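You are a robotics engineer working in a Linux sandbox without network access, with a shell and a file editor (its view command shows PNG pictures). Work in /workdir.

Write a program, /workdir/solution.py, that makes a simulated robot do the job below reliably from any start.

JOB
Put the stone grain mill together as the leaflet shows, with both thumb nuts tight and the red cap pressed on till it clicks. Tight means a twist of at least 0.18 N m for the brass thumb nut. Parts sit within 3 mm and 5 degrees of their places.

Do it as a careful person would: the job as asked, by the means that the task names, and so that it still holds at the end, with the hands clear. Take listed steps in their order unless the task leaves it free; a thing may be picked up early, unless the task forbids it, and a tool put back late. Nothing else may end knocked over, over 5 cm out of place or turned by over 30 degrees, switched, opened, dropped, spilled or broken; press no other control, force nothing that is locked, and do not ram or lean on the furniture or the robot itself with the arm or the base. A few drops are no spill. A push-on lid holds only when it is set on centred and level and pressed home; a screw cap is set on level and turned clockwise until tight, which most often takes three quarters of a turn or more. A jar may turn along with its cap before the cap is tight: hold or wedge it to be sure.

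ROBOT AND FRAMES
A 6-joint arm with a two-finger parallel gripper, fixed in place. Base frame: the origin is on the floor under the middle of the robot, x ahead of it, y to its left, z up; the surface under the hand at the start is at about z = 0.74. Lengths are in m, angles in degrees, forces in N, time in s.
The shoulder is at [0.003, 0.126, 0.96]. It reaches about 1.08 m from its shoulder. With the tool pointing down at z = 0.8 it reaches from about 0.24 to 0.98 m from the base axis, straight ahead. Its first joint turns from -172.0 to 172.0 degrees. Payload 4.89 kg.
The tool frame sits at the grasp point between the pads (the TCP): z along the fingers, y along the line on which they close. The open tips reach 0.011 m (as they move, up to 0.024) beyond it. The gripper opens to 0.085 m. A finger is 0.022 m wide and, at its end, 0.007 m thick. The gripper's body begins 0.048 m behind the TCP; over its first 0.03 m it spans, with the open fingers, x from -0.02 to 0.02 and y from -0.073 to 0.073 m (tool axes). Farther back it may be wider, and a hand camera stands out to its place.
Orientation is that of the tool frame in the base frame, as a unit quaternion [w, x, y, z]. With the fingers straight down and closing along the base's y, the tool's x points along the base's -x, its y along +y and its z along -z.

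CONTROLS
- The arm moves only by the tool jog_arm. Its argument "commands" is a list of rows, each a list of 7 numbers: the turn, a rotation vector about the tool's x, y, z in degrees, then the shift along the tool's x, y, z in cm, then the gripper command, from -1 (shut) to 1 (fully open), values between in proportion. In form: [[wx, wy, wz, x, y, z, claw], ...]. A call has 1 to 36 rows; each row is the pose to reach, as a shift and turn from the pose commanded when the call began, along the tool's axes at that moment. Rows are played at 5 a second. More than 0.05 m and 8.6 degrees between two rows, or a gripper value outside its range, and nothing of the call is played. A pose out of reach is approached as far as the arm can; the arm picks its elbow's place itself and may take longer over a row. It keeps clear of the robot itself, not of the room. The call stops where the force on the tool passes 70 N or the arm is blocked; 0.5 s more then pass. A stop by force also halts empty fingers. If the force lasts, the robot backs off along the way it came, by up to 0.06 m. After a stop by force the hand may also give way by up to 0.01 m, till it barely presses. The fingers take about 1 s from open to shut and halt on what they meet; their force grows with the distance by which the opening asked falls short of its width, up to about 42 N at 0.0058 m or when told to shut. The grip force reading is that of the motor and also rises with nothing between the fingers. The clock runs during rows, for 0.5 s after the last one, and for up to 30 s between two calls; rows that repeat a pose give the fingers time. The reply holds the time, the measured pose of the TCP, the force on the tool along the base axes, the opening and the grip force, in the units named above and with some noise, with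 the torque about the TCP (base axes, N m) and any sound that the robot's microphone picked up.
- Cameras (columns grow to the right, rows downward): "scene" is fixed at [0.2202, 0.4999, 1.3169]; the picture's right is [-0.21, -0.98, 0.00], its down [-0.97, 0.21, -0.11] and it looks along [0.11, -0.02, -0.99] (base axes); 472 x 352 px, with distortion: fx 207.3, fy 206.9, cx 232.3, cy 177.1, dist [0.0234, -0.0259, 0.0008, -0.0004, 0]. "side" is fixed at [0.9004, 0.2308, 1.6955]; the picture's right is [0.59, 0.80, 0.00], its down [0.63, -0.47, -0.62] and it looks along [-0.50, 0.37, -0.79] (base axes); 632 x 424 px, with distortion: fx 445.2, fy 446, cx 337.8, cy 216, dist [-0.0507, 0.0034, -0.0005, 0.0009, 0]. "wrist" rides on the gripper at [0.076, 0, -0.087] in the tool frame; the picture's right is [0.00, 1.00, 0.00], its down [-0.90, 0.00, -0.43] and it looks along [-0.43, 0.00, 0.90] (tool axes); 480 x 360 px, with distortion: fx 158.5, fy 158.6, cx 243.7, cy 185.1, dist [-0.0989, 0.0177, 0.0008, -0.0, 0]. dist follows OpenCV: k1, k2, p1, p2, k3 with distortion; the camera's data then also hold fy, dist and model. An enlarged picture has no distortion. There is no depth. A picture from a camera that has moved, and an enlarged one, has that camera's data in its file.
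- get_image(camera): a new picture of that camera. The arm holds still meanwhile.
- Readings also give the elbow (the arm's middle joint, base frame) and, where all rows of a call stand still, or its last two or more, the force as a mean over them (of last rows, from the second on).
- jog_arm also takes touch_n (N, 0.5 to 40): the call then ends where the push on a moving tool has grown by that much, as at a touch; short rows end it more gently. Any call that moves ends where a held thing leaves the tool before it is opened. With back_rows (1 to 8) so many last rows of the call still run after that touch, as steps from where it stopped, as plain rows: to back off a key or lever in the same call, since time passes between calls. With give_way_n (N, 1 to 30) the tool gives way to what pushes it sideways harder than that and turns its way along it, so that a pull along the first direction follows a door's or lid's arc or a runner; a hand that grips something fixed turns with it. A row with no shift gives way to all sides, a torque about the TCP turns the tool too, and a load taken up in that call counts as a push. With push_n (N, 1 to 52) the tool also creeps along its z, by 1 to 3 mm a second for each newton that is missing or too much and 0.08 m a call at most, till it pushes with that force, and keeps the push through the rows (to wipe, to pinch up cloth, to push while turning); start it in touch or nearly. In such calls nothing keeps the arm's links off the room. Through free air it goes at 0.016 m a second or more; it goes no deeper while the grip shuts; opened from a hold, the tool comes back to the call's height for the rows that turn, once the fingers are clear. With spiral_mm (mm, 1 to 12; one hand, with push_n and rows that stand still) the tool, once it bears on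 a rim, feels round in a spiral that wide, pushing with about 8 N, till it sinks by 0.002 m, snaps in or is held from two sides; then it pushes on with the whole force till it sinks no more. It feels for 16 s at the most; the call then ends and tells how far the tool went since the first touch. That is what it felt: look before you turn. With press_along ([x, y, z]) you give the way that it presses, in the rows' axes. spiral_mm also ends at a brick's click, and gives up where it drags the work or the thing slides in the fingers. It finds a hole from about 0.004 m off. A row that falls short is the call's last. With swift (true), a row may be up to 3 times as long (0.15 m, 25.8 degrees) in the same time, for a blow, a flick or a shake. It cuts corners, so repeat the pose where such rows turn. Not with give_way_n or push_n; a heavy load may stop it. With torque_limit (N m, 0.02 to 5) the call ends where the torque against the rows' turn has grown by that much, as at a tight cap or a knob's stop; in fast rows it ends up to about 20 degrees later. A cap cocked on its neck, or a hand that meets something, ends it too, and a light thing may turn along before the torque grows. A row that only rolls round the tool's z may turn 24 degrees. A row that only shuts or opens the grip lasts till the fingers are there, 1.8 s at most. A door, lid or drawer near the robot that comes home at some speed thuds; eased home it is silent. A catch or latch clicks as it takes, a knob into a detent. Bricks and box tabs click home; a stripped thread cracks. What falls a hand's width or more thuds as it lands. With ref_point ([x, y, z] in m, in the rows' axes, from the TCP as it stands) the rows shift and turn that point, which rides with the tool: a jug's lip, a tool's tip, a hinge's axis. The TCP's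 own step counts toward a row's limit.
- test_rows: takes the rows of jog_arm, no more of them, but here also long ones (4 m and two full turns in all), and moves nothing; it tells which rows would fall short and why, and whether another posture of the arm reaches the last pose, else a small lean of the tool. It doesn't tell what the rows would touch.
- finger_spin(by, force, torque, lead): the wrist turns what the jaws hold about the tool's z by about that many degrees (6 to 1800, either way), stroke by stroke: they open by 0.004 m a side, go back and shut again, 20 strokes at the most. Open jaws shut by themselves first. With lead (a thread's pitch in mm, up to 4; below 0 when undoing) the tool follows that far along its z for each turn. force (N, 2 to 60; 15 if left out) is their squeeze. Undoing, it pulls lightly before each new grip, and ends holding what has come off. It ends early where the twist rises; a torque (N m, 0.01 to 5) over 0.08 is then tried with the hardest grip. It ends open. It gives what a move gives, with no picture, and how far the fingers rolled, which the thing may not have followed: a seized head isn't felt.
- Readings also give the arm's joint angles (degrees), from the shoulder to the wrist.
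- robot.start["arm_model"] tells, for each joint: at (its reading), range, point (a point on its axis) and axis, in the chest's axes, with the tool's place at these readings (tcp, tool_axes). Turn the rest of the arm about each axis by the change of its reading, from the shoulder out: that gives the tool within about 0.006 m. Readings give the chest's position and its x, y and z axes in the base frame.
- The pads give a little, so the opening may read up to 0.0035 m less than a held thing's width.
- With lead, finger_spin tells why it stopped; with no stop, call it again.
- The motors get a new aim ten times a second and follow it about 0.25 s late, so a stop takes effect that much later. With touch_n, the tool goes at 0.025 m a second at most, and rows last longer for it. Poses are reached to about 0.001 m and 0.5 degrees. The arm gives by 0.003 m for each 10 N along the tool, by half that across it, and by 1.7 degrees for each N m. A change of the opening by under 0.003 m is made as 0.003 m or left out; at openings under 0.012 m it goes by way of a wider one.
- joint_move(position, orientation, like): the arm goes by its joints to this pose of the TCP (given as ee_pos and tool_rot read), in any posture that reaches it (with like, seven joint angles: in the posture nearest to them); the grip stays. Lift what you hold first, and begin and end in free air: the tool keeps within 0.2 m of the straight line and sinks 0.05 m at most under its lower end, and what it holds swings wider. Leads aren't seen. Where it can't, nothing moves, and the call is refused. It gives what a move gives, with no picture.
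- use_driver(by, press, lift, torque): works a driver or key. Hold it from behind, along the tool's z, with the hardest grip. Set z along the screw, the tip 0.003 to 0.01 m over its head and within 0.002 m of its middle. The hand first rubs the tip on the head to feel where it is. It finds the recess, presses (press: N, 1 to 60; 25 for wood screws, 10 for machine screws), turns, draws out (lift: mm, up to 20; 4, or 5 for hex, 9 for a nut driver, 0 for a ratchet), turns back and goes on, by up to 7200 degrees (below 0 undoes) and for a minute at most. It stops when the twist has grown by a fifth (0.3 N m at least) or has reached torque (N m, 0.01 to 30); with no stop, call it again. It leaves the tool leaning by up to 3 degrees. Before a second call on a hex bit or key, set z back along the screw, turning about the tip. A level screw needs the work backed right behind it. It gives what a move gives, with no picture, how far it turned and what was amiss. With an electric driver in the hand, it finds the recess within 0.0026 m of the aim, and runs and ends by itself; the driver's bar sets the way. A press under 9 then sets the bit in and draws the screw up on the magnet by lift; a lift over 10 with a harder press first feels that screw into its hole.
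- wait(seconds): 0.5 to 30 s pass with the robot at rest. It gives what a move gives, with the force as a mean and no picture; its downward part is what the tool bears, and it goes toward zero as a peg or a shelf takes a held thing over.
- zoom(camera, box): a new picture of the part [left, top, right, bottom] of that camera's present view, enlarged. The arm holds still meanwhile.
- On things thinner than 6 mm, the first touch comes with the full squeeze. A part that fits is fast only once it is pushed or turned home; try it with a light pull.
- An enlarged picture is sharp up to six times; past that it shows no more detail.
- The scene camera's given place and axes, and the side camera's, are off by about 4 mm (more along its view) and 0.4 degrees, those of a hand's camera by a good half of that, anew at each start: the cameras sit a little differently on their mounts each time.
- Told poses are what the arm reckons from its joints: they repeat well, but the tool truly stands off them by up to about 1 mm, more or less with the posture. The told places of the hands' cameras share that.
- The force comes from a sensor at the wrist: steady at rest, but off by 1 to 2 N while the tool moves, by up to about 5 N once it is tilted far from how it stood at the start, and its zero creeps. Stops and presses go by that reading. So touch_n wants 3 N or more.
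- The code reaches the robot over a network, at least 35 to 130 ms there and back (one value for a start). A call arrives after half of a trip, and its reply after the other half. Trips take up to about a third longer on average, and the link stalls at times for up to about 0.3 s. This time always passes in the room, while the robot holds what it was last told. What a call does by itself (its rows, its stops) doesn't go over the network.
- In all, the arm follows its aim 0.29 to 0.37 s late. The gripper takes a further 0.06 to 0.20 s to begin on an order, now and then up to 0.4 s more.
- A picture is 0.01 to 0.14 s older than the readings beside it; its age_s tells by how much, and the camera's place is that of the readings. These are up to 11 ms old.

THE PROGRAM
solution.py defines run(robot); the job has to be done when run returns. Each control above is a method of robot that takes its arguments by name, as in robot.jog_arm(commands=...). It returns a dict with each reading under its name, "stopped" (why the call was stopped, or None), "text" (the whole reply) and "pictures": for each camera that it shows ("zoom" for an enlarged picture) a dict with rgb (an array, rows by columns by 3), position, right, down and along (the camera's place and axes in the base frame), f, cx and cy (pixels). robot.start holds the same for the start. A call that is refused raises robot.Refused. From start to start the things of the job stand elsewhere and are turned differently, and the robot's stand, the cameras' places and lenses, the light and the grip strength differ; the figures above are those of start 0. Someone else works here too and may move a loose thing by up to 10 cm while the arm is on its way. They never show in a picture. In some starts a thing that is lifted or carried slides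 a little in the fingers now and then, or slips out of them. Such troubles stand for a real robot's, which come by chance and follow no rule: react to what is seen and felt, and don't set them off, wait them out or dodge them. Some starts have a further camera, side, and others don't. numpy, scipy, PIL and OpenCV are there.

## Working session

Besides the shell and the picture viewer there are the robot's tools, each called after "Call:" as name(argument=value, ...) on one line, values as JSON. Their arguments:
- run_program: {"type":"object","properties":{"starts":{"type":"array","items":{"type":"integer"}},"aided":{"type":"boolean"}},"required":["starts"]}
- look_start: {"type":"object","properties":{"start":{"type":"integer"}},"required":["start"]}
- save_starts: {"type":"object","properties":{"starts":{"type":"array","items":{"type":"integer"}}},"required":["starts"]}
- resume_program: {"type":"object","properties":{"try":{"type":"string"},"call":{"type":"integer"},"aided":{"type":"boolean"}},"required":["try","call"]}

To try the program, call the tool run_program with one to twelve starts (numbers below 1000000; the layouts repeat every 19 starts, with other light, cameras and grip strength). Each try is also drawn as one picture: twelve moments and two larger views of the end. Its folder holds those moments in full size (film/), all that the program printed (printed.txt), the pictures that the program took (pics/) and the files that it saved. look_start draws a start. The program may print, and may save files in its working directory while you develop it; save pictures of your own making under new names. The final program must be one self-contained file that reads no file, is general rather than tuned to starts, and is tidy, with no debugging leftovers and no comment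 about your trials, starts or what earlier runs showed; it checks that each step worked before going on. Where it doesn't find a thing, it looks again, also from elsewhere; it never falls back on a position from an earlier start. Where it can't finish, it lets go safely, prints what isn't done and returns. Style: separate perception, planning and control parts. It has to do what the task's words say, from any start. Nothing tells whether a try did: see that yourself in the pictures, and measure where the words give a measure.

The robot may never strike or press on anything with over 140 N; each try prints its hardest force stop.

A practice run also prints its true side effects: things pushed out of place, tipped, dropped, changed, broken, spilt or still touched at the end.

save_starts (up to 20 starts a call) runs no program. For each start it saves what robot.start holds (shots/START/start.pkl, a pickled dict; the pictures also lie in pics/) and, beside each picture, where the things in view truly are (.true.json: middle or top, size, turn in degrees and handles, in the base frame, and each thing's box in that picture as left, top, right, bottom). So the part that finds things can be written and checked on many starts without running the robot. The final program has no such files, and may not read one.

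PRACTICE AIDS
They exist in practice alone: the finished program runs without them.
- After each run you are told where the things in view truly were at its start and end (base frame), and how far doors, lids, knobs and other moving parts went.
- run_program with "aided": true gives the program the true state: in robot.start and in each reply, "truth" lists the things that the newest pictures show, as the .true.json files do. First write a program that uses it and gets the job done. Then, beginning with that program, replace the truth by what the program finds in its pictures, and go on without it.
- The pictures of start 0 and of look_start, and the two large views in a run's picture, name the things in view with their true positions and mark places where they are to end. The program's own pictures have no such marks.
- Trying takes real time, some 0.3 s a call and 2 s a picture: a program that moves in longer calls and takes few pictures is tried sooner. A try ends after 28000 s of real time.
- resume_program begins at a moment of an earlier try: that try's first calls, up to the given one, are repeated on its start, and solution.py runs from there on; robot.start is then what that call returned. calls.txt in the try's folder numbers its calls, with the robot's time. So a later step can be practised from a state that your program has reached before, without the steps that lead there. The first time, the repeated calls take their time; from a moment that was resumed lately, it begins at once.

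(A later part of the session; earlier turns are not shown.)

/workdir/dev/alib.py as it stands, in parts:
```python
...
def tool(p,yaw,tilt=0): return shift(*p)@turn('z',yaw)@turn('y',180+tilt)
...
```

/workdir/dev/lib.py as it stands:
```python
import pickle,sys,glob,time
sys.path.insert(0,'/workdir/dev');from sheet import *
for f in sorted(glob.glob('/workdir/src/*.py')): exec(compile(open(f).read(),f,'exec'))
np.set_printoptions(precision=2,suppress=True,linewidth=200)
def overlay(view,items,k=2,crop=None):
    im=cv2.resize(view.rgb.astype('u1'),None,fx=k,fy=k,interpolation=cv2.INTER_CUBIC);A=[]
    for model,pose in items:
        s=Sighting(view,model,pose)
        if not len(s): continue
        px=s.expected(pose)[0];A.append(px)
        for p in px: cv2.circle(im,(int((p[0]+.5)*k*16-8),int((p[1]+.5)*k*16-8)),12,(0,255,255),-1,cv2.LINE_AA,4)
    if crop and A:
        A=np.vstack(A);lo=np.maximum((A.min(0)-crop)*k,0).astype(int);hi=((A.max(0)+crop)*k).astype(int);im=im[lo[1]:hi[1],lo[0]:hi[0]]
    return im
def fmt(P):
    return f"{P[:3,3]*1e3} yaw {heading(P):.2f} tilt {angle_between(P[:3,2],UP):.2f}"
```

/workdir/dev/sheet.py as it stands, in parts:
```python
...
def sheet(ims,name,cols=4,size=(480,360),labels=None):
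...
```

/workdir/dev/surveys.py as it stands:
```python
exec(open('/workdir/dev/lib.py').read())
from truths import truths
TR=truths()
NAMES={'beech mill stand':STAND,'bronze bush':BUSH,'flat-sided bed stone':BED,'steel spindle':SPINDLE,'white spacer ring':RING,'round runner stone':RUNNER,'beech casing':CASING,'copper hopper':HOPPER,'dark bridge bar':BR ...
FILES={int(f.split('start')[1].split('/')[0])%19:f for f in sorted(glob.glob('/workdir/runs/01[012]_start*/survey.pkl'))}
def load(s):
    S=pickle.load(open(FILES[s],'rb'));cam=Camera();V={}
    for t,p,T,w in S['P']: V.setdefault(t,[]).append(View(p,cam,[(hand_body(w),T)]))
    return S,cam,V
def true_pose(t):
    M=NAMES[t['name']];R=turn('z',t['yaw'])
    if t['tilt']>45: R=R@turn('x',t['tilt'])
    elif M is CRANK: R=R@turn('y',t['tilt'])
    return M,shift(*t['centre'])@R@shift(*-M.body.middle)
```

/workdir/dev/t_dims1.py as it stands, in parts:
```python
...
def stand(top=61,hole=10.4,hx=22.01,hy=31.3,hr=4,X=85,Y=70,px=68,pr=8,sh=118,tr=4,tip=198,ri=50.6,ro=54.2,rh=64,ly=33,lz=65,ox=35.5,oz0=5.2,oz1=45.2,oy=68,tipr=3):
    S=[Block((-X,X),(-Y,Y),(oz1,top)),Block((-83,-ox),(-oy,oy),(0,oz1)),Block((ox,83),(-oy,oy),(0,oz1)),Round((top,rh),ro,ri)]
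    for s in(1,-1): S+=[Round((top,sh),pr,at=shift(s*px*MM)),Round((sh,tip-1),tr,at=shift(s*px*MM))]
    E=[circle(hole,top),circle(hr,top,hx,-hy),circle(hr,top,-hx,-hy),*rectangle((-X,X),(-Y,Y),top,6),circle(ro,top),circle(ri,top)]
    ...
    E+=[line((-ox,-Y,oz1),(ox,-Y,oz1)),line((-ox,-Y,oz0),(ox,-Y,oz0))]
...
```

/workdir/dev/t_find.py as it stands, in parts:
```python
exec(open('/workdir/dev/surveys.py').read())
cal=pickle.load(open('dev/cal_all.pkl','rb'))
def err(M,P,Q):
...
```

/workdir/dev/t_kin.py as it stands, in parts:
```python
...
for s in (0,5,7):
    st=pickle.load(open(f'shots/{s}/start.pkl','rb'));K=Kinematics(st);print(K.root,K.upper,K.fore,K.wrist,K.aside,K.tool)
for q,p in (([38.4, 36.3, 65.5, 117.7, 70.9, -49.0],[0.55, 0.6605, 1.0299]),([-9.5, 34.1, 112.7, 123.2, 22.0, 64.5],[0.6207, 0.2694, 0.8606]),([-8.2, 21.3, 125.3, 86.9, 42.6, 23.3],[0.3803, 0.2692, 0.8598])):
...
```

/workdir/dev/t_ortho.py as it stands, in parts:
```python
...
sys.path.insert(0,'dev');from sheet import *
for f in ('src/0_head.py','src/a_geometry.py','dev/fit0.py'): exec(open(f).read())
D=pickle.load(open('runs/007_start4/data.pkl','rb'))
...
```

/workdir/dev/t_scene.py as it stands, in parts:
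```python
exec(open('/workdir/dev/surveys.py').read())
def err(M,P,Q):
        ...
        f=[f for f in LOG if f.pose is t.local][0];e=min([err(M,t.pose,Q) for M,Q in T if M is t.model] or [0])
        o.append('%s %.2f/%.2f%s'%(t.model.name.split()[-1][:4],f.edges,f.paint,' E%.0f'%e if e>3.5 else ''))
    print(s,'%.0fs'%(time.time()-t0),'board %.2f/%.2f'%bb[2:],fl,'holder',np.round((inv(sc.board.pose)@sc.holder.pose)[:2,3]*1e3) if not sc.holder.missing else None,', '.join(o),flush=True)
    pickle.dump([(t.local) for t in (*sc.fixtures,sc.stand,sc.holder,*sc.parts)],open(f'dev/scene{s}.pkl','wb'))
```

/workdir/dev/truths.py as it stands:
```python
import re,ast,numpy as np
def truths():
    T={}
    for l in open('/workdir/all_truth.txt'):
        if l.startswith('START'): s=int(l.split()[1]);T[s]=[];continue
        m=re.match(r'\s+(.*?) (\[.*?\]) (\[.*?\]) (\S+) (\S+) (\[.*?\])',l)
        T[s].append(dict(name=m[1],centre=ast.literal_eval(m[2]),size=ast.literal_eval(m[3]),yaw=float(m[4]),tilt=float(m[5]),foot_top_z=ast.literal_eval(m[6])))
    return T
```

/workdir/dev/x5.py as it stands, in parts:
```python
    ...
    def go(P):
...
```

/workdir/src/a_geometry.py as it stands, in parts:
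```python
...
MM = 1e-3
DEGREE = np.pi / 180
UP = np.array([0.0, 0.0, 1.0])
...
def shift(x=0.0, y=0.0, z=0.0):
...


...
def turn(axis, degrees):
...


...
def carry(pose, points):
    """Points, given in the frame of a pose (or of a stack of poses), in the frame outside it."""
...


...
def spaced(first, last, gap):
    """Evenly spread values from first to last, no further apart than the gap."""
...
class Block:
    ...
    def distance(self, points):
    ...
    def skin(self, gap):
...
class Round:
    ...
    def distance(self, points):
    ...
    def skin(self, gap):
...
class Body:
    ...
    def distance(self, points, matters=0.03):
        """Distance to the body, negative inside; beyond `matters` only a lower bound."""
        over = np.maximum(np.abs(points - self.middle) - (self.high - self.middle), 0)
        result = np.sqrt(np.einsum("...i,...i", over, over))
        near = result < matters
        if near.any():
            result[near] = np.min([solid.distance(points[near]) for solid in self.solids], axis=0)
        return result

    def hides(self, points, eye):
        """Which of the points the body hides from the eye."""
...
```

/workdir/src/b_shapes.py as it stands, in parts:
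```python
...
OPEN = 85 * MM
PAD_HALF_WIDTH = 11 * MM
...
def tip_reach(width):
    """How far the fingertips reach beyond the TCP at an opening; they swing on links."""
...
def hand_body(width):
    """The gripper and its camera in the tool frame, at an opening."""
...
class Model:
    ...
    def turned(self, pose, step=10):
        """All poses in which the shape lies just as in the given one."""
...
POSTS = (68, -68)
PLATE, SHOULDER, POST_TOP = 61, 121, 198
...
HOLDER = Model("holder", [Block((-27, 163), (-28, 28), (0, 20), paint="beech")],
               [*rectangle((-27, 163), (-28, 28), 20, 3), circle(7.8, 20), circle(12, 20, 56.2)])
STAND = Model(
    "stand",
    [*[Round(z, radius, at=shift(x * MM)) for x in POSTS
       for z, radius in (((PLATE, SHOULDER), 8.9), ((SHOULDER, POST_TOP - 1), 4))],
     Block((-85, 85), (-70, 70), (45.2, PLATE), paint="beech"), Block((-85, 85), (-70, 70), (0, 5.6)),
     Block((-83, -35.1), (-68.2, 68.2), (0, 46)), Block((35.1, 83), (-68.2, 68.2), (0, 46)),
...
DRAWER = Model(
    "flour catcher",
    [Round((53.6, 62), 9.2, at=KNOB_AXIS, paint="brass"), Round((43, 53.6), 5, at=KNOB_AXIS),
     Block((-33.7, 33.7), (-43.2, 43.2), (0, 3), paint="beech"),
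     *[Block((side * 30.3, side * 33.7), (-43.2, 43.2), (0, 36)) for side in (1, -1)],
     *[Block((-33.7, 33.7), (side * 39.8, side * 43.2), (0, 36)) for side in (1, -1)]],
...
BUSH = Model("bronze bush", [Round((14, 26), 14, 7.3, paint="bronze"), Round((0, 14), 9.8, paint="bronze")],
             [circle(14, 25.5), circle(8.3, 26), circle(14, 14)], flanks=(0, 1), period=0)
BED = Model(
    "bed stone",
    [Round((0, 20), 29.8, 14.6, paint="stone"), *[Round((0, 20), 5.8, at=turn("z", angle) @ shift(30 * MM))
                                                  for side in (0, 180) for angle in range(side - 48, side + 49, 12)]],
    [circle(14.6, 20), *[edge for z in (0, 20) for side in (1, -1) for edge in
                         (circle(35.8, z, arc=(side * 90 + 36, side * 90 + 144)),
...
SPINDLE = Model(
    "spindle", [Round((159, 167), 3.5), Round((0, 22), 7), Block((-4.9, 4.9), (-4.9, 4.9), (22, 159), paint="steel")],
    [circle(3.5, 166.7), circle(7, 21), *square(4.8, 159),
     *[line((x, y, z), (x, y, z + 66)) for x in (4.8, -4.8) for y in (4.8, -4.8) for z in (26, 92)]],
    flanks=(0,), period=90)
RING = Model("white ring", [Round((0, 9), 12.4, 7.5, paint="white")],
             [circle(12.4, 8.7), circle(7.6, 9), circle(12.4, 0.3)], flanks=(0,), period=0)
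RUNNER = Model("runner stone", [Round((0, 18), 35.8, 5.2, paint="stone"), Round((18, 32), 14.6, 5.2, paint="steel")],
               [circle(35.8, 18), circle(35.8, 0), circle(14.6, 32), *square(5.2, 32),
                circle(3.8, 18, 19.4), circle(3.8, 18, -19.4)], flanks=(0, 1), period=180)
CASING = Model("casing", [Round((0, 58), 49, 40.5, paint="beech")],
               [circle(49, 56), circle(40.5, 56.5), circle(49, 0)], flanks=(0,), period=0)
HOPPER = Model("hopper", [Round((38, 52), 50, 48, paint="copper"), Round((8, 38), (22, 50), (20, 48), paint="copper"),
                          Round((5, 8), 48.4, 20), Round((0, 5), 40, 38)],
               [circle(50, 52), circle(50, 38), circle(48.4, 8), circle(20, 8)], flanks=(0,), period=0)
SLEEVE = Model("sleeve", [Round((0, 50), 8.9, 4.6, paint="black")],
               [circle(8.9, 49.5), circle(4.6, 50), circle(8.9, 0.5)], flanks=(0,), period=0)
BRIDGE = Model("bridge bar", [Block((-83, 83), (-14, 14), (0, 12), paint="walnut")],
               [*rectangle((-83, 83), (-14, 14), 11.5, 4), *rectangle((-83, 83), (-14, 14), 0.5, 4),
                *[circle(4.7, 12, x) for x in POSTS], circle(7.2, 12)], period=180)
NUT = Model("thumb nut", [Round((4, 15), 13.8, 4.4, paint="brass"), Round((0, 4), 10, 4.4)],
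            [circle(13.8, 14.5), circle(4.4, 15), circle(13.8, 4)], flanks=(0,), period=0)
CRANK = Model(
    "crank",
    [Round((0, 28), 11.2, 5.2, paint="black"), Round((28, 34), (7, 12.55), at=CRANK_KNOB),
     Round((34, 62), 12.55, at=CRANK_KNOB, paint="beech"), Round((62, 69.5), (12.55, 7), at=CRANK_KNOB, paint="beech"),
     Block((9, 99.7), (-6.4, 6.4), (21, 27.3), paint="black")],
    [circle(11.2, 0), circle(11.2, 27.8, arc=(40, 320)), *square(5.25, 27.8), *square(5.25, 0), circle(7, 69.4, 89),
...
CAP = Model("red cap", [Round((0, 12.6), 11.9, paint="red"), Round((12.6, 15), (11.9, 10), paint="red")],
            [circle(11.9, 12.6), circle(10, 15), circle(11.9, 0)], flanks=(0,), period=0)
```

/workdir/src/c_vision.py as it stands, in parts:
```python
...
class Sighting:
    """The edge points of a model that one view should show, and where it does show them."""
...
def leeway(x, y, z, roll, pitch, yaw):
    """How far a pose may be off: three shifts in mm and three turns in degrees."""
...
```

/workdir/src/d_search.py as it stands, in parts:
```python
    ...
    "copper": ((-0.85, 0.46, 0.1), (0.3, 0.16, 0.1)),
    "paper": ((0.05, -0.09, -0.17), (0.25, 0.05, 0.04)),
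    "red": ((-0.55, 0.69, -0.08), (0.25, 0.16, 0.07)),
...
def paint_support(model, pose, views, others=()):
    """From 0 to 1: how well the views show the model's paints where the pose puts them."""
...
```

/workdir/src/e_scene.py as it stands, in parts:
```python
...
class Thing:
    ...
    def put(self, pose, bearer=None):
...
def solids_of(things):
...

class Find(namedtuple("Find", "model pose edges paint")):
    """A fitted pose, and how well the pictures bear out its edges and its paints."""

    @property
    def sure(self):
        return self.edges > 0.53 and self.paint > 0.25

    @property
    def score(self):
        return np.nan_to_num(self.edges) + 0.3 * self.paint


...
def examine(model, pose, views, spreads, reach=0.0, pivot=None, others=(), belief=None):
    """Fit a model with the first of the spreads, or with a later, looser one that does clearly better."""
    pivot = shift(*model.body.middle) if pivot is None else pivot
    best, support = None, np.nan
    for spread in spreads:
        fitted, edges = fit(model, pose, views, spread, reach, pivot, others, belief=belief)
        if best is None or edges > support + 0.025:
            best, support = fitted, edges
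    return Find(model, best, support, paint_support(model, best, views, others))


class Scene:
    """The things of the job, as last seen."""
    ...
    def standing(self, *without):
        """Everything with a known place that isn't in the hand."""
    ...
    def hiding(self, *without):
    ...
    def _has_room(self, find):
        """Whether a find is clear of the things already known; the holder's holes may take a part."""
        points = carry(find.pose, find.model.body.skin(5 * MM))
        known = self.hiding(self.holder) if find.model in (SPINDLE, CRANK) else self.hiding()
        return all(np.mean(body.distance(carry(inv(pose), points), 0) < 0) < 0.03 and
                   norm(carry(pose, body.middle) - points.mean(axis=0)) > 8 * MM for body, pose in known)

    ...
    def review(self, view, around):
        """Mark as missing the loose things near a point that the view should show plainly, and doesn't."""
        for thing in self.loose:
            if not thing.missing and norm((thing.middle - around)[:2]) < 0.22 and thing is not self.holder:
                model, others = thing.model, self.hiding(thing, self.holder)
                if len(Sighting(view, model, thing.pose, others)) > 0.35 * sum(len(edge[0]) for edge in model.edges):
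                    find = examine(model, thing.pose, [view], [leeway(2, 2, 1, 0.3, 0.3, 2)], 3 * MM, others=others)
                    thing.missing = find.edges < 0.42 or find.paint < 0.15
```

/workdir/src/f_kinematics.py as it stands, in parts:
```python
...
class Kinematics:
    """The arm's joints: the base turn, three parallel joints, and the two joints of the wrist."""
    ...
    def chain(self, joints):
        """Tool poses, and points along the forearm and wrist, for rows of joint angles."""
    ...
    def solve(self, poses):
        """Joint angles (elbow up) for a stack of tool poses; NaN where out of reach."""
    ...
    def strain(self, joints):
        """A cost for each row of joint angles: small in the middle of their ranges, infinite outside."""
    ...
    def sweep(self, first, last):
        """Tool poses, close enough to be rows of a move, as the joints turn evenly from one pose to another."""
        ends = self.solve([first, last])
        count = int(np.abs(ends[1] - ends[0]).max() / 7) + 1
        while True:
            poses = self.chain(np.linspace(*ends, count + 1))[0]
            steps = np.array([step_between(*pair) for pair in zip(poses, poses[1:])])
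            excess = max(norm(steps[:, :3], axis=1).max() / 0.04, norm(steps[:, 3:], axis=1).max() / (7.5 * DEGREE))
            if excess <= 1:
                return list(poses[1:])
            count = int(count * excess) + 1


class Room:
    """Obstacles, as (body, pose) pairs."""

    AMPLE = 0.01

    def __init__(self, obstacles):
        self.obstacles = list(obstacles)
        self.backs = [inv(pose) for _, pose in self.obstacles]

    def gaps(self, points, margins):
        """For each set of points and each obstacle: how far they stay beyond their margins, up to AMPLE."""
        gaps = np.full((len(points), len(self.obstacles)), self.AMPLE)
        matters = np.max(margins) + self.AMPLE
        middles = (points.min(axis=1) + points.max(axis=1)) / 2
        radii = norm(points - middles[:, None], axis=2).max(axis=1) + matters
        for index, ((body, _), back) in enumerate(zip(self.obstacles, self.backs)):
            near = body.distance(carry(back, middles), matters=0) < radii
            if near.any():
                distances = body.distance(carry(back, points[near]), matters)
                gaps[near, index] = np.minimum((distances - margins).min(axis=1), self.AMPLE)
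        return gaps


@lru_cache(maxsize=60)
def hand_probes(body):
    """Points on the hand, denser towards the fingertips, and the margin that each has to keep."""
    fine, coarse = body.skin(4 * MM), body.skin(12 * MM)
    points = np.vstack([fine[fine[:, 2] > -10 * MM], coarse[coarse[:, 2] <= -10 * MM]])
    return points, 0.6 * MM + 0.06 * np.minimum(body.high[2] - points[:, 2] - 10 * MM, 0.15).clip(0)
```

```bash
cd /workdir && cat > dev/t_show2.py <<'EOF'
exec(open('/workdir/dev/surveys.py').read())
cal=pickle.load(open('dev/cal_all.pkl','rb'));ims=[]
def scene(s):
    sc=Scene()
    for t,l in zip((*sc.fixtures,sc.stand,sc.holder,*sc.parts),pickle.load(open(f'dev/scene{s}.pkl','rb'))):
        if l is not None: t.put(l)
    return sc
for s,M in ((9,HOLDER),(10,CASING),(15,CASING),(13,CRANK)):
    S,cam,V=load(s);cam.correction=cal[s][0];sc=scene(s);t=[t for t in sc.loose if t.model is M][0]
    W=V['survey']+V['back'];print(s,fmt(inv(sc.board.pose)@t.pose),fmt(inv(sc.board.pose)@sc.stand.pose),[len(Sighting(v,M,t.pose,sc.hiding(t))) for v in W],sum(len(e[0]) for e in M.edges))
    W.sort(key=lambda v:-len(Sighting(v,M,t.pose)))
    ims+=[overlay(v,[(M,t.pose)],k=2,crop=60) for v in W[:2]]
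sheet(ims,'m1.png',cols=4,size=(400,300))
EOF
python3 dev/t_show2.py
```

```text
9 [-28.12 140.55 -21.44] yaw -95.11 tilt 11.81 [-25.06  70.24  -0.  ] yaw -93.87 tilt 0.06 [22, 30, 30, 0, 25, 32, 30] 202
10 [26.27 63.3  -0.01] yaw 0.18 tilt 0.43 [23.21 83.25 -0.  ] yaw 11.47 tilt 0.20 [0, 0, 0, 0, 11, 0, 0] 270
15 [ 0.96 52.06  0.  ] yaw -0.07 tilt 0.17 [-0.26 70.39  0.  ] yaw 0.06 tilt 0.10 [0, 0, 0, 11, 0, 0, 0] 270
13 [-224.61  206.73    0.48] yaw -9.22 tilt 87.37 [ 1.94 34.29 -0.  ] yaw -177.68 tilt 0.05 [169, 171, 187, 0, 0, 300, 302] 303
```

View /workdir/m1.png

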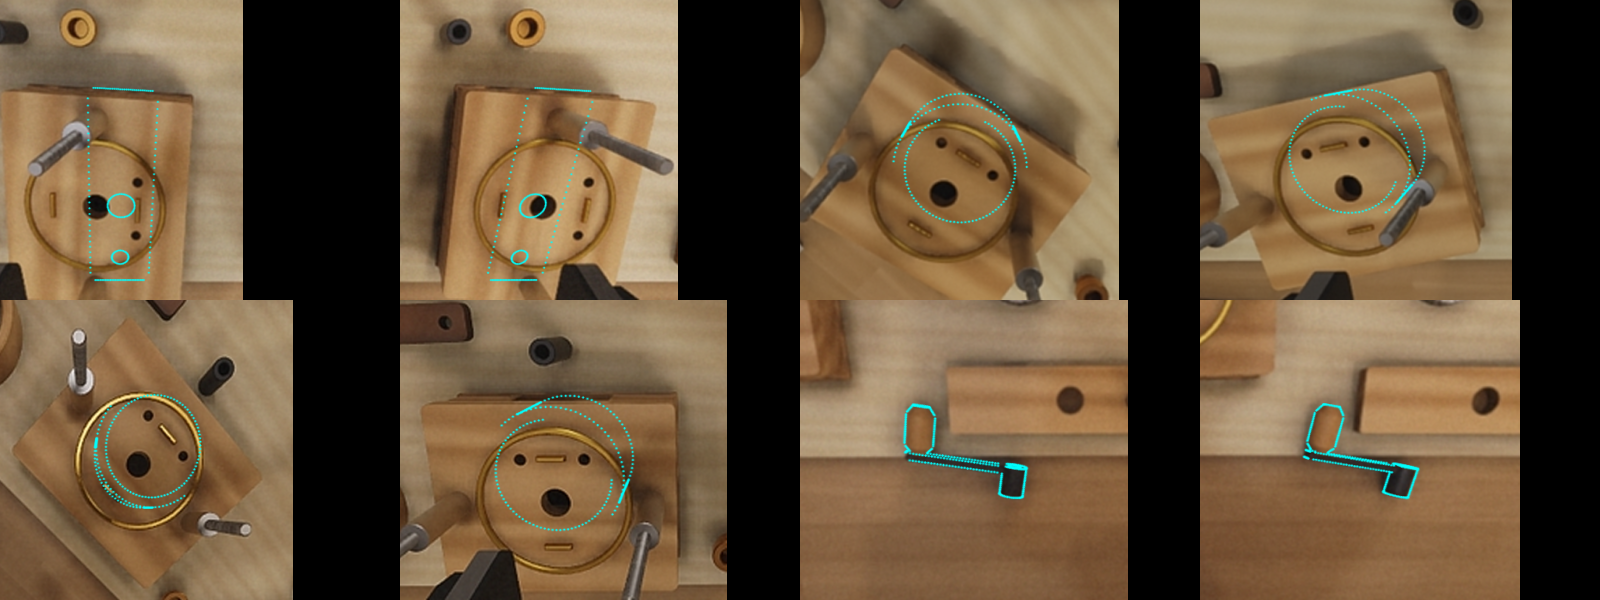

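```bash
cd /workdir && python3 - <<'EOF'
p='src/e_scene.py';s=open(p).read()
s=s.replace('body.distance(carry(inv(pose), points), 0) < 0','body.distance(carry(inv(pose), points), MM) < 0')
s=s.replace('''class Find(namedtuple("Find", "model pose edges paint")):
    """A fitted pose, and how well the pictures bear out its edges and its paints."""

    @property
    def sure(self):
        return self.edges > 0.53 and self.paint > 0.25
''','''class Find(namedtuple("Find", "model pose edges paint shown")):
    """A fitted pose, how well the pictures bear out its edges and its paints, and what share of it they show."""

    @property
    def sure(self):
        return self.edges > 0.5 and self.paint > 0.25 and self.shown > 0.2
''')
s=s.replace('''    return Find(model, best, support, paint_support(model, best, views, others))
''','''    shown = max(len(Sighting(view, model, best, others)) for view in views) / sum(len(edge[0]) for edge in model.edges)
    return Find(model, best, support, paint_support(model, best, views, others), shown)
''')
s=s.replace('''                model, others = thing.model, self.hiding(thing, self.holder)
                if len(Sighting(view, model, thing.pose, others)) > 0.35 * sum(len(edge[0]) for edge in model.edges):
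                    find = examine(model, thing.pose, [view], [leeway(2, 2, 1, 0.3, 0.3, 2)], 3 * MM, others=others)
                    thing.missing = find.edges < 0.42 or find.paint < 0.15
''','''                find = examine(thing.model, thing.pose, [view], [leeway(2, 2, 1, 0.3, 0.3, 2)], 3 * MM,
                               others=self.hiding(thing, self.holder))
                thing.missing = find.shown > 0.4 and (find.edges < 0.42 or find.paint < 0.15)
''')
open(p,'w').write(s)
p='src/b_shapes.py';s=open(p).read()
s=s.replace('(22, 159), paint="steel")','(22, 159), paint="mirror")')
open(p,'w').write(s)
p='src/d_search.py';s=open(p).read()
s=s.replace('''    "paper":''','''    "mirror": ((-0.3, 0.05, 0.0), (0.4, 0.1, 0.13)),
    "paper":''')
open(p,'w').write(s)
EOF
sed -i 's/%bb\[2:\]/%bb[2:4]/; s|%.2f/%.2f%s|%.2f/%.2f%s|' dev/t_scene.py
export OMP_NUM_THREADS=1 OPENBLAS_NUM_THREADS=1; (timeout 560 python3 dev/t_scene.py 0 1 2 3 4 5 6 7 8 9 > /tmp/a.txt 2>&1 &  timeout 560 python3 dev/t_scene.py 10 11 12 13 14 15 16 17 18 > /tmp/b.txt 2>&1; wait); cat /tmp/a.txt /tmp/b.txt | grep -o -E "^[0-9]+ |holder \[[^]]*\]|spin [^,]*|[a-z]+ [0-9./]+ E[0-9]+|[a-z ]*MISSING" | tr '\n' ' '; cp -r src /tmp/src_bak1
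```

```text
0  holder [-338.  120.] spin 0.64/0.90 cran 0.73/0.65 E4 1  holder [-338.  120.] spin 0.60/0.92 E4 cran 0.68/0.56 E4 2  holder [-338.  120.] spin 0.59/0.91 E5 3  holder [-338.  120.] spin 0.65/0.92 4  holder [-338.  120.] spin 0.63/0.92 E4 5  holder [-338.  120.] spin 0.59/0.92 E4 6  holder [-338.  120.] spin 0.58/0.87 E4 7  holder [-338.  120.] spin 0.59/0.87 E4 8  holder [-338.  120.] spin 0.58/0.93 E4 9  holder [-338.  120.] spin 0.64/0.90 10  holder [-338.  120.] spin 0.64/0.86 11  holder [-338.  120.] spin 0.58/0.90 12  holder [-338.  120.] spin 0.61/0.88 13  holder [-338.  120.] spin 0.58/0.92 E4 cran 0.64/0.70 E8 14  holder [-338.  120.] spin 0.59/0.94 E4 15  holder [-338.  120.] spin 0.63/0.93 E4 16  holder [-338.  120.] spin 0.62/0.90 E4 17  holder [-338.  120.] spin 0.63/0.95 E4 18  holder [-338.  120.] spin 0.62/0.89 
```

```bash
cd /workdir && python3 - <<'EOF'
p='src/f_kinematics.py';s=open(p).read()
s=s.replace("max(axis=1).max() / 0.04","XX")
s=s.replace("norm(steps[:, :3], axis=1).max() / 0.04","norm(steps[:, :3], axis=1).max() / 0.025")
s=s.replace('''class Room:
    """Obstacles, as (body, pose) pairs."""

    AMPLE = 0.01

    def __init__(self, obstacles):
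        self.obstacles = list(obstacles)
        self.backs = [inv(pose) for _, pose in self.obstacles]

    def gaps(self, points, margins):
        """For each set of points and each obstacle: how far they stay beyond their margins, up to AMPLE."""
        gaps = np.full((len(points), len(self.obstacles)), self.AMPLE)
        matters = np.max(margins) + self.AMPLE
        middles = (points.min(axis=1) + points.max(axis=1)) / 2
        radii = norm(points - middles[:, None], axis=2).max(axis=1) + matters
        for index, ((body, _), back) in enumerate(zip(self.obstacles, self.backs)):
            near = body.distance(carry(back, middles), matters=0) < radii
            if near.any():
                distances = body.distance(carry(back, points[near]), matters)
                gaps[near, index] = np.minimum((distances - margins).min(axis=1), self.AMPLE)
        return gaps
''','''AMPLE = 10 * MM


def gaps_to(things, points, margins):
    """For each set of points and each thing: how far the points stay beyond their margins, up to AMPLE."""
    gaps = np.full((len(points), len(things)), AMPLE)
    matters = np.max(margins) + AMPLE
    middles = (points.min(axis=1) + points.max(axis=1)) / 2
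    radii = norm(points - middles[:, None], axis=2).max(axis=1) + matters
    for index, (body, pose) in enumerate(solids_of(things)):
        near = body.distance(carry(inv(pose), middles), matters=0) < radii
        if near.any():
            distances = body.distance(carry(inv(pose), points[near]), matters)
            gaps[near, index] = np.minimum((distances - margins).min(axis=1), AMPLE)
    return gaps
''')
s=s.replace('''@lru_cache(maxsize=60)
def hand_probes(body):
    """Points on the hand, denser towards the fingertips, and the margin that each has to keep."""
    fine, coarse = body.skin(4 * MM), body.skin(12 * MM)
    points = np.vstack([fine[fine[:, 2] > -10 * MM], coarse[coarse[:, 2] <= -10 * MM]])
    return points, 0.6 * MM + 0.06 * np.minimum(body.high[2] - points[:, 2] - 10 * MM, 0.15).clip(0)
''','''def hand_probes(opening):
    """Points on the hand, denser towards the fingertips, and the margin that each has to keep."""
    body = hand_body(opening)
    fine, coarse = body.skin(4 * MM), body.skin(11 * MM)
    points = np.vstack([fine[fine[:, 2] > 0], coarse[coarse[:, 2] <= 0]])
    return points, 0.5 * MM + 0.03 * (body.high[2] - points[:, 2] - 10 * MM).clip(0)
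''')
open(p,'w').write(s)
p='src/a_geometry.py';s=open(p).read()
s=s.replace('''        result = np.sqrt(np.einsum("...i,...i", over, over))
        near = result < matters
        if near.any():
            result[near] = np.min([solid.distance(points[near]) for solid in self.solids], axis=0)
        return result
''','''        result = np.sqrt(np.einsum("...i,...i", over, over))
        near = result < matters
        if near.any():
            close = points[near]
            result[near] = np.min([solid.distance(close) for solid in self.solids], axis=0)
        return result
''')
open(p,'w').write(s)
EOF
cat > src/g_planner.py <<'EOF'
# ======================================================================================
# Planning: the leaflet's steps, and how to hold each part and get it to its place
# ======================================================================================

class Step(namedtuple("Step", "model x y z entry guide drop", defaults=(STAND, 0))):
    """One step of the leaflet, in mm in the stand's frame: the part and its place, the height at which it first
    meets the mill, the part that guides it there, and how far above its place it has to be let go."""

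    @property
    def place(self):
        return shift(self.x * MM, self.y * MM, self.z * MM)


SPINDLE_TOP = 219
STEPS = (
    Step(DRAWER, 0, -25, 5.6, PLATE),
    Step(BUSH, 0, 0, 47, PLATE),
    Step(BED, 0, 0, PLATE, 73),
    Step(SPINDLE, 0, 0, 52, 81),
    Step(RING, 0, 0, 73, SPINDLE_TOP, SPINDLE, 8),
    Step(RUNNER, 0, 0, 82, SPINDLE_TOP, SPINDLE),
    Step(CASING, 0, 0, PLATE, SPINDLE_TOP),
    Step(HOPPER, 0, 0, 114, SPINDLE_TOP, CASING),
    *[Step(SLEEVE, x, 0, SHOULDER, POST_TOP) for x in POSTS],
    Step(BRIDGE, 0, 0, 171, SPINDLE_TOP),
    *[Step(NUT, x, 0, 183, POST_TOP) for x in POSTS],
    Step(CRANK, 0, 0, 183, SPINDLE_TOP, SPINDLE),
    Step(CAP, 0, 0, 211, SPINDLE_TOP, SPINDLE),
)
DRAWER_LET_GO, DRAWER_CLEAR = 28 * MM, 96 * MM


class Hold:
    """Where the pads take a part, in mm in its frame. They close along its y, turned by `yaw` about its z.

    Their corners may reach `depth` below the centre and, for a part that lies on its side, `aside` beside it.
    """

    def __init__(self, x, y, z, width, depth, yaw=0, aside=None, cost=0.0):
        self.at = shift(x * MM, y * MM, z * MM) @ turn("z", yaw)
        self.width, self.depth, self.aside, self.cost = width * MM, depth * MM, aside and aside * MM, cost
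        self.wide = min(self.width + 13 * MM, OPEN)
        self.loose = min(self.width + 9 * MM, OPEN)

    def grips(self, lean):
        """The two tool poses, in the part's frame, that take it with a lean about the line of closing."""
        sin, cos = abs(np.sin(lean * DEGREE)), np.cos(lean * DEGREE)
        across = np.linspace(-1, 1, 45) * PAD_HALF_WIDTH
        inset = (self.depth - sin * (PAD_HALF_WIDTH - across)) / cos
        if self.aside:
            inset = np.minimum(inset, (self.aside - cos * (PAD_HALF_WIDTH + across)) / sin)
        best = np.argmax(np.minimum(inset, PAD_HALF_WIDTH - np.abs(across)) - 0.01 * np.abs(across))
        anchor = shift(np.sign(lean) * across[best], 0, inset[best] - tip_reach(self.width))
        return [self.at @ turn("z", yaw) @ turn("y", 180 + lean) @ anchor for yaw in (0, 180)]

    @property
    def leans(self):
        return (45, 35, 55, -35, -45) if self.aside else (0, 8, -8, 16, -16, 25, -25, 32, -35, 40, 55)


HOLDS = {
    DRAWER: [Hold(0, -31, 24, 67.4, 14, yaw=90)],
    BUSH: [Hold(0, 0, 20.5, 28, 5)],
    BED: [Hold(0, 0, 12, 59.6, 6.5), *[Hold(0, 0, 12, 71.6, 6.5, yaw, cost=0.1) for yaw in (90, 55, 125)]],
    SPINDLE: [Hold(0, 0, 145, 9.8, 14)],
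    RING: [Hold(0, 0, 6.2, 24.8, 4.8)],
    RUNNER: [Hold(0, 0, 26, 29.2, 6.5, yaw) for yaw in (0, 45, 90, 135)],
    CASING: [Hold(0, 44.75, 50, 10, 8)],
    HOPPER: [Hold(0, 49, 47, 3, 6)],
    SLEEVE: [Hold(0, 0, 41, 17.8, 9)],
    BRIDGE: [Hold(0, 0, 7, 28, 5)],
    NUT: [Hold(0, 0, 10, 27.6, 5)],
    CRANK: [Hold(24, 0, 24, 12.8, 2.5), Hold(89, 0, 50, 25.1, 14, yaw=90, aside=11, cost=0.3)],
    CAP: [Hold(0, 0, 8, 23.8, 5)],
}

# The poses in which a part may be let go, and the shifts from there that lead back out into free air.
Seat = namedtuple("Seat", "poses way")
# A tool pose, its cost, and the loose parts that stand in its way.
Reach = namedtuple("Reach", "cost tool blockers")
Transfer = namedtuple("Transfer", "cost hold tool blockers")
OUT_OF_REACH = Reach(np.inf, None, [])


def upwards(height):
    return [z * UP for z in spaced(0, height, 25 * MM)]


class Planner:
    """Chooses grips, places and routes that the arm can reach and that keep clear of the scene."""

    HOVER, FLIGHT = 50 * MM, 90 * MM

    def __init__(self, kinematics, scene):
        self.kinematics, self.scene = kinematics, scene

    def seat(self, step, stand=None):
        place = (self.scene.stand.pose if stand is None else stand) @ step.place
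        if step.model is DRAWER:
            way = [out * -place[:3, 1] for out in spaced(0, DRAWER_CLEAR - DRAWER_LET_GO, 25 * MM)]
            way += [way[-1] + self.HOVER * UP, way[0] + self.HOVER * UP]
            return Seat([place @ shift(0, -DRAWER_LET_GO, 0.8 * MM)], way)
        place = place @ shift(z=step.drop * MM)
        return Seat(step.model.turned(place), upwards((step.entry + 12 - step.z - step.drop) * MM))

    def _best(self, tools, way, checks):
        """The best of some tool poses. Each check names points on the tool, their margins and things to keep off."""
        tools = np.array(tools)
        poses = np.array([shift(*offset) @ tools for offset in way]).swapaxes(0, 1)
        joints = self.kinematics.solve(poses.reshape(-1, 4, 4)).reshape(len(tools), len(way), 6)
        costs = self.kinematics.strain(joints.reshape(-1, 6)).reshape(len(tools), -1).max(axis=1)
        best = OUT_OF_REACH
        for index in np.argsort(costs + 1e-4 * np.abs(joints[:, 0, 5])):
            cost, blockers = costs[index], []
            links = self.kinematics.chain(joints[index])[1], 65 * MM, self.scene.standing()
            for points, margins, things in [*checks, links]:
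                if not cost < best.cost - 0.01:
                    break
                points = points if points.ndim == 3 else carry(poses[index], points)
                gaps = gaps_to(things, points, margins).min(axis=0)
                blockers += [thing for thing, gap in zip(things, gaps) if gap < 0 and thing not in blockers]
                cost += 0.3 * np.sum((1 - gaps / AMPLE).clip(0, 1.2) ** 2) + 2 * np.sum(gaps < 0)
                if any(thing.bearer or thing not in self.scene.parts for thing in blockers):
                    cost = np.inf
            if cost < best.cost - 0.01:
                best = Reach(cost, tools[index], blockers)
        return best

    def taking(self, thing, hold, grip):
        tools = [pose @ grip for pose in thing.model.turned(thing.pose)]
        tools = [tool for tool in tools if abs(tool[2, 1]) < 0.2 and tool[2, 2] < -0.5]
        if not tools:
            return OUT_OF_REACH
        others = self.scene.standing(thing)
        return self._best(tools, upwards(self.HOVER), [(*hand_probes(hold.width), others),
                                                       (*hand_probes(hold.wide), others)])

    def giving(self, thing, hold, grip, seat):
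        others = self.scene.standing(thing)
        around = [other for other in others if other not in (self.scene.board, *self.scene.mill)]
        part = carry(inv(grip), thing.model.body.skin(6 * MM)), 2 * MM, around
        return self._best([pose @ grip for pose in seat.poses], seat.way,
                          [(*hand_probes(hold.width), others), (*hand_probes(hold.loose), others), part])

    def transfer(self, thing, seat):
        """The best way to take a thing so that it can be put in the seat; None if there is none."""
        options = [(hold.cost + abs(lean - 3) / 80, hold, lean) for hold in HOLDS[thing.model] for lean in hold.leans]
        best = Transfer(np.inf, None, None, [])
        for penalty, hold, lean in sorted(options, key=lambda option: option[0]):
            for grip in hold.grips(lean)[:1 if thing.model.period < 360 and not hold.at[:2, 3].any() else 2]:
                points, _ = hand_probes(hold.loose)
                if penalty > best.cost or thing.model.body.distance(carry(grip, points)).min() < 0:
                    continue
                take = self.taking(thing, hold, grip)
                give = self.giving(thing, hold, grip, seat) if penalty + take.cost < best.cost else OUT_OF_REACH
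                if penalty + take.cost + give.cost < best.cost:
                    best = Transfer(penalty + take.cost + give.cost, hold, take.tool, take.blockers + give.blockers)
        return best if best.hold else None
EOF
cat > dev/scenes.py <<'EOF'
exec(open('/workdir/dev/surveys.py').read())
def scene(s):
    sc=Scene()
    for t,l in zip((*sc.fixtures,sc.stand,sc.holder,*sc.parts),pickle.load(open(f'dev/scene{s}.pkl','rb'))):
        if l is not None: t.put(l)
    return sc,Planner(Kinematics(pickle.load(open(f'shots/{s}/start.pkl','rb'))),sc)
def lean_of(tool): return np.degrees(np.arcsin(np.clip(tool[2,0],-1,1)))
EOF
cat > dev/t_plan.py <<'EOF'
exec(open('/workdir/dev/scenes.py').read())
for s in map(int,sys.argv[1:]):
    sc,pl=scene(s);o=[];t0=time.time()
    for st in STEPS:
        t=[t for t in sc.loose if t.model is st.model][0];t1=time.time()
        p=pl.transfer(t,pl.seat(st));n=st.model.name.split()[0 if st.model in (BED,RUNNER) else -1][:4]
        o.append(n+(' NONE' if p is None else ' %.1f/%.0f'%(p.cost,lean_of(p.tool))+(str([b.model.name.split()[-1] for b in dict.fromkeys(p.blockers)]) if p.blockers else '')))
        t.put(sc.stand.pose@st.place,sc.stand)
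    print(s,'%.0fs'%(time.time()-t0),', '.join(o),flush=True)
EOF
export OMP_NUM_THREADS=1 OPENBLAS_NUM_THREADS=1; (timeout 560 python3 dev/t_plan.py 0 1 2 3 4 5 6 7 8 9 > /tmp/a.txt 2>&1 &  timeout 560 python3 dev/t_plan.py 10 11 12 13 14 15 16 17 18 > /tmp/b.txt 2>&1; wait); cat /tmp/a.txt /tmp/b.txt
```

```text
0 32s catc 3.0/16['sleeve'], bush 0.5/0, bed 0.4/-0, spin 0.0/-0, ring 1.6/-35, runn 0.4/32, casi 0.9/40, hopp 0.4/32, slee 0.2/8, slee 0.6/25, bar 0.5/-0, nut 0.4/-0, nut 0.3/-0, cran 0.3/7, cap 0.5/0
1 20s catc 1.2/16, bush 0.5/0, bed 0.4/-0, spin 0.0/-0, ring NONE, runn 0.4/32, casi 0.9/40, hopp 0.4/32, slee 0.2/8, slee 0.2/8, bar 0.6/8, nut 0.4/8, nut 0.3/-0, cran 0.3/7, cap 0.6/-0
2 25s catc 0.7/-16, bush 0.5/0, bed 0.5/8, spin 0.0/1, ring NONE, runn 0.4/32, casi 0.9/40, hopp 0.4/32, slee 0.2/8, slee 0.2/8, bar NONE, nut 0.4/-0, nut 0.4/-0, cran 0.7/35, cap 0.6/8
3 24s catc 0.7/-16, bush 0.5/-0, bed 0.4/-0, spin 0.0/0, ring NONE, runn 0.5/-35, casi 0.9/40, hopp 0.4/32, slee 0.2/8, slee 0.2/8, bar 0.5/0, nut 0.4/-0, nut 0.3/0, cran 0.3/7, cap 0.5/8
4 25s catc 0.6/16, bush 0.5/0, bed 0.4/-0, spin 0.0/0, ring 1.5/-35, runn 0.4/32, casi 0.9/40, hopp 0.4/32, slee 0.2/8, slee 0.2/8, bar 0.5/0, nut 0.3/8, nut 0.3/-0, cran NONE, cap 0.5/8
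5 27s catc 0.6/16, bush 0.5/-0, bed 0.4/-0, spin 0.0/0, ring 1.6/-35, runn 0.4/32, casi 0.9/39, hopp 0.4/32, slee 0.2/8, slee 0.2/8, bar 0.5/0, nut 0.3/-0, nut 0.3/-0, cran NONE, cap 0.5/8
6 23s catc 5.4/16['casing'], bush 0.5/0, bed 0.4/-1, spin 0.0/0, ring 1.5/-35, runn 0.4/32, casi 0.9/40, hopp 0.4/32, slee 0.2/8, slee 0.2/8, bar 0.7/-16, nut 0.3/-0, nut 0.6/8, cran 0.6/-0, cap 0.5/0
7 28s catc NONE, bush 0.5/8, bed 0.6/8, spin 0.0/-0, ring 1.6/-35, runn 0.4/32, casi 0.9/40, hopp 0.4/32, slee 0.2/8, slee 0.2/8, bar 0.5/-0, nut 0.3/-0, nut 0.3/-0, cran 0.3/7, cap 0.5/-0
8 29s catc 8.0/16['casing'], bush 0.5/-0, bed 0.4/-0, spin 0.0/0, ring 1.6/-35, runn 0.4/32, casi 0.9/40, hopp 0.4/32, slee 0.2/8, slee 0.2/8, bar 0.5/0, nut 0.3/-0, nut 0.4/-0, cran NONE, cap 0.6/0
9 22s catc NONE, bush 0.5/0, bed 0.4/-0, spin 0.0/1, ring 1.6/-35, runn 0.4/32, casi 0.9/40, hopp 0.5/40, slee 0.2/8, slee 0.2/8, bar 0.4/-0, nut 0.3/-0, nut 0.3/-0, cran 0.4/7, cap 0.5/-0
10 17s catc 0.6/16, bush 0.5/0, bed 0.4/0, spin 0.1/8, ring 1.5/-35, runn 0.4/32, casi 0.9/40, hopp 0.6/40, slee 0.4/16, slee 0.3/8, bar 0.6/16, nut 0.4/16, nut 0.3/-0, cran 0.4/15, cap 0.6/8
11 23s catc NONE, bush 0.5/-0, bed 0.4/0, spin 0.0/0, ring 1.6/-35, runn 0.4/32, casi 0.9/39, hopp 0.5/40, slee 0.2/8, slee 0.2/8, bar 0.5/8, nut 0.4/8, nut 0.3/-0, cran NONE, cap 0.6/8
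12 22s catc 0.8/-16, bush 0.5/-0, bed 0.4/-0, spin 0.0/0, ring 1.6/-35, runn 0.5/-35, casi 0.9/40, hopp 0.4/32, slee 0.2/8, slee 0.2/8, bar 0.5/-0, nut 0.4/-0, nut 0.4/-0, cran NONE, cap 0.6/0
13 28s catc 0.8/16, bush 0.5/-0, bed 0.5/8, spin 0.0/0, ring 1.5/-35, runn 0.4/32, casi 0.9/40, hopp 0.4/32, slee 0.2/8, slee 0.2/8, bar 0.5/0, nut 0.3/-0, nut 0.3/0, cran NONE, cap 0.6/8
14 25s catc 0.7/16, bush 0.5/-0, bed 0.4/-0, spin 0.0/0, ring 1.6/-35, runn 0.4/32, casi 0.9/40, hopp 0.4/32, slee 0.2/8, slee 0.2/8, bar 0.5/0, nut 0.3/-0, nut 0.5/-0, cran 0.4/6, cap 0.6/8
15 29s catc 3.5/-16['sleeve'], bush 0.5/0, bed 0.4/-0, spin 0.0/0, ring 1.6/-35, runn 0.4/32, casi 0.9/40, hopp 0.4/32, slee 0.2/8, slee 0.4/-8, bar 0.5/-0, nut 0.3/-0, nut 0.4/-0, cran 0.7/35, cap 0.6/0
16 27s catc 0.6/16, bush 0.5/0, bed 0.4/-0, spin 0.0/1, ring 1.5/-35, runn 0.4/32, casi 0.9/40, hopp 0.4/32, slee 0.2/8, slee 0.2/8, bar 0.5/0, nut 0.3/-0, nut 0.3/-0, cran 0.3/7, cap 0.5/-0
17 23s catc 5.5/16['sleeve'], bush 0.5/-0, bed 0.4/-0, spin 0.0/-0, ring NONE, runn 0.4/32, casi 0.9/40, hopp 0.4/32, slee 0.2/8, slee 0.2/8, bar 0.4/0, nut 0.3/-0, nut 0.3/-0, cran 0.3/7, cap 0.6/-8
18 24s catc NONE, bush 0.5/0, bed 0.4/-0, spin 0.0/0, ring 1.6/-35, runn 0.4/32, casi 0.9/40, hopp 0.4/32, slee 0.2/8, slee 0.2/8, bar 0.6/0, nut 0.3/8, nut 0.5/16, cran NONE, cap 0.6/8
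```

```bash
cd /workdir && cat > dev/t_plan2.py <<'EOF'
exec(open('/workdir/dev/scenes.py').read())
sc,pl=scene(0)
sp=[t for t in sc.parts if t.model is SPINDLE][0];sp.put(sc.stand.pose@STEPS[3].place,sc.stand)
bed=sc.parts[2];bed.put(sc.stand.pose@STEPS[2].place,sc.stand)
for st in STEPS[4:6]:
  h=HOLDS[st.model][0];seat=pl.seat(st)
  for lean in (-45,-40,-35,-30,-25,20,22,24,26,28,30,32,35,50,55,60):
    g=h.grips(lean)[0];T=seat.poses[0]@g;pts,m=hand_probes(h.loose)
    poses=np.array([shift(z=z)@T for z in spaced(0,.1,.005)])
    d=sp.model.body.distance(carry(inv(sp.pose),carry(poses,pts)));i=np.unravel_index(np.argmin(d-m),d.shape)
    print(st.model.name,lean,'gap %.1f raw %.1f'%((d-m).min()*1e3,d.min()*1e3),i[0],pts[i[1]]*1e3,'anchor',(inv(g)@h.at)[:3,3]*1e3)
for s in (7,9,11,18):
    sc,pl=scene(s);t=sc.parts[0];seat=pl.seat(STEPS[0]);h=HOLDS[DRAWER][0]
    for lean in (0,16,-16):
      for g in h.grips(lean):
        oth=sc.standing(t);poses=np.array([shift(*o)@seat.poses[0]@g for o in seat.way]);pts,m=hand_probes(h.loose)
        G=gaps_to(oth,carry(poses,pts),m).min(0);G2=gaps_to(oth,carry(poses@inv(g),DRAWER.body.skin(.006)),0).min(0)
        print(s,lean,'take %.1f'%pl.taking(t,h,g).cost,'strain',pl.kinematics.strain(pl.kinematics.solve(poses)).max().round(1),[(o.model.name,round(a*1e3,1),round(b*1e3,1)) for o,a,b in zip(oth,G.tolist(),G2.tolist()) if a<0 or (b<.002 and o is not sc.stand)])
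EOF
python3 dev/t_plan2.py
```

```text
white ring -45 gap 10.9 raw 12.0 18 [-11.    17.    -4.75] anchor [ 7.5   0.   20.82]
white ring -40 gap 10.8 raw 12.0 14 [-19.5   16.68 -26.11] anchor [ 7.5   0.   20.78]
white ring -35 gap 5.7 raw 9.0 2 [-46.   5. -80.] anchor [ 7.5  0.  20.7]
white ring -30 gap -3.2 raw 0.1 1 [-46.   5. -80.] anchor [ 7.5   0.   20.59]
white ring -25 gap -3.5 raw 0.1 0 [-46.   5. -89.] anchor [ 7.5   0.   20.44]
white ring 20 gap -7.2 raw -3.5 0 [ 34.     0.   -92.67] anchor [-7.    0.   20.46]
white ring 22 gap -5.8 raw -1.9 0 [  40.    0. -100.] anchor [-7.    0.   20.55]
white ring 24 gap -1.8 raw 2.1 0 [  40.    0. -100.] anchor [-7.5   0.   20.41]
white ring 26 gap 2.7 raw 6.6 0 [  40.    0. -100.] anchor [-7.5   0.   20.47]
white ring 28 gap 4.4 raw 8.1 0 [ 64.7    4.33 -93.5 ] anchor [-7.5   0.   20.53]
white ring 30 gap 1.0 raw 4.7 0 [ 64.7    4.33 -93.5 ] anchor [-7.5   0.   20.59]
white ring 32 gap -0.3 raw 3.4 0 [ 64.7    4.33 -93.5 ] anchor [-7.5   0.   20.64]
white ring 35 gap 1.2 raw 4.8 0 [ 72.52   4.33 -89.77] anchor [-7.5  0.  20.7]
white ring 50 gap 11.1 raw 12.0 19 [11.   17.    0.88] anchor [-7.5   0.   20.81]
white ring 55 gap 11.1 raw 12.0 19 [11.   17.    0.88] anchor [-7.5   0.   20.74]
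white ring 60 gap 11.2 raw 12.0 20 [11.   17.    4.63] anchor [-7.5   0.   20.57]
runner stone -45 gap 13.0 raw 14.0 14 [-11.    19.    -5.18] anchor [ 6.5   0.   19.11]
runner stone -40 gap 12.4 raw 14.0 10 [-19.5   18.38 -26.29] anchor [ 6.5  0.  19.1]
runner stone -35 gap 7.9 raw 11.2 0 [-46.   5. -80.] anchor [ 6.5   0.   19.02]
runner stone -30 gap 0.1 raw 3.4 0 [-46.   5. -80.] anchor [ 6.    0.   19.19]
runner stone -25 gap -1.2 raw 2.1 0 [-37.33   5.   -80.  ] anchor [ 6.    0.   18.97]
runner stone 20 gap -4.4 raw -1.4 0 [ 26.   0. -78.] anchor [-6.    0.   18.71]
runner stone 22 gap -1.5 raw 1.6 0 [ 26.   0. -78.] anchor [-6.    0.   18.82]
runner stone 24 gap 1.9 raw 4.7 0 [ 20.   0. -63.] anchor [-6.    0.   18.92]
runner stone 26 gap 4.9 raw 7.7 0 [ 20.   0. -63.] anchor [-6.    0.   19.01]
runner stone 28 gap 7.4 raw 9.7 6 [ 19.5   13.88 -47.27] anchor [-6.   0.  19.1]
runner stone 30 gap 8.6 raw 10.9 6 [ 19.5   13.88 -47.27] anchor [-6.    0.   19.19]
runner stone 32 gap 9.6 raw 11.6 8 [ 19.5   16.13 -36.78] anchor [-6.    0.   19.27]
runner stone 35 gap 10.6 raw 12.6 8 [ 19.5   16.13 -36.78] anchor [-6.5   0.   19.02]
runner stone 50 gap 13.1 raw 14.0 15 [11.   19.    0.44] anchor [-6.5   0.   19.06]
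runner stone 55 gap 13.1 raw 14.0 15 [11.   19.    0.44] anchor [-6.5  0.  18.9]
runner stone 60 gap 13.2 raw 14.0 16 [11.   19.    4.19] anchor [-6.5  0.  18.6]
7 0 take 0.3 strain 0.0 [('stand', -6.3, -4.6)]
7 0 take 0.3 strain 0.0 [('stand', -6.3, -4.6)]
7 16 take 0.0 strain 0.0 [('stand', -8.2, -4.6)]
7 16 take inf strain 0.0 []
7 -16 take inf strain 0.0 []
7 -16 take 0.0 strain 0.0 [('stand', -8.2, -4.6)]
9 0 take 0.0 strain 0.0 [('stand', -6.3, -4.6), ('holder', -1.6, -9.3), ('crank', -8.4, -5.3)]
9 0 take 0.0 strain 0.0 [('stand', -6.3, -4.6), ('holder', -1.6, -9.3), ('crank', -8.4, -5.3)]
9 16 take 0.0 strain 0.0 [('stand', -8.2, -4.6), ('holder', 1.4, -9.3), ('crank', -3.5, -5.3)]
9 16 take 0.0 strain 0.0 [('holder', -1.7, -9.3), ('crank', -11.4, -5.3)]
9 -16 take 0.0 strain 0.0 [('holder', -1.7, -9.3), ('crank', -11.4, -5.3)]
9 -16 take 0.0 strain 0.0 [('stand', -8.2, -4.6), ('holder', 1.4, -9.3), ('crank', -3.5, -5.3)]
11 0 take 0.0 strain 0.0 [('stand', -6.3, -4.6)]
11 0 take 0.0 strain 0.0 [('stand', -6.3, -4.6)]
11 16 take 0.0 strain 0.0 [('stand', -8.2, -4.6)]
11 16 take 0.0 strain inf []
11 -16 take 0.0 strain inf []
11 -16 take 0.0 strain 0.0 [('stand', -8.2, -4.6)]
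18 0 take 0.1 strain 0.0 [('stand', -6.3, -4.6)]
18 0 take 0.1 strain 0.0 [('stand', -6.3, -4.6)]
18 16 take 0.0 strain 0.0 [('stand', -8.2, -4.6)]
18 16 take inf strain 0.0 []
18 -16 take inf strain 0.0 []
18 -16 take 0.0 strain 0.0 [('stand', -8.2, -4.6)]
```

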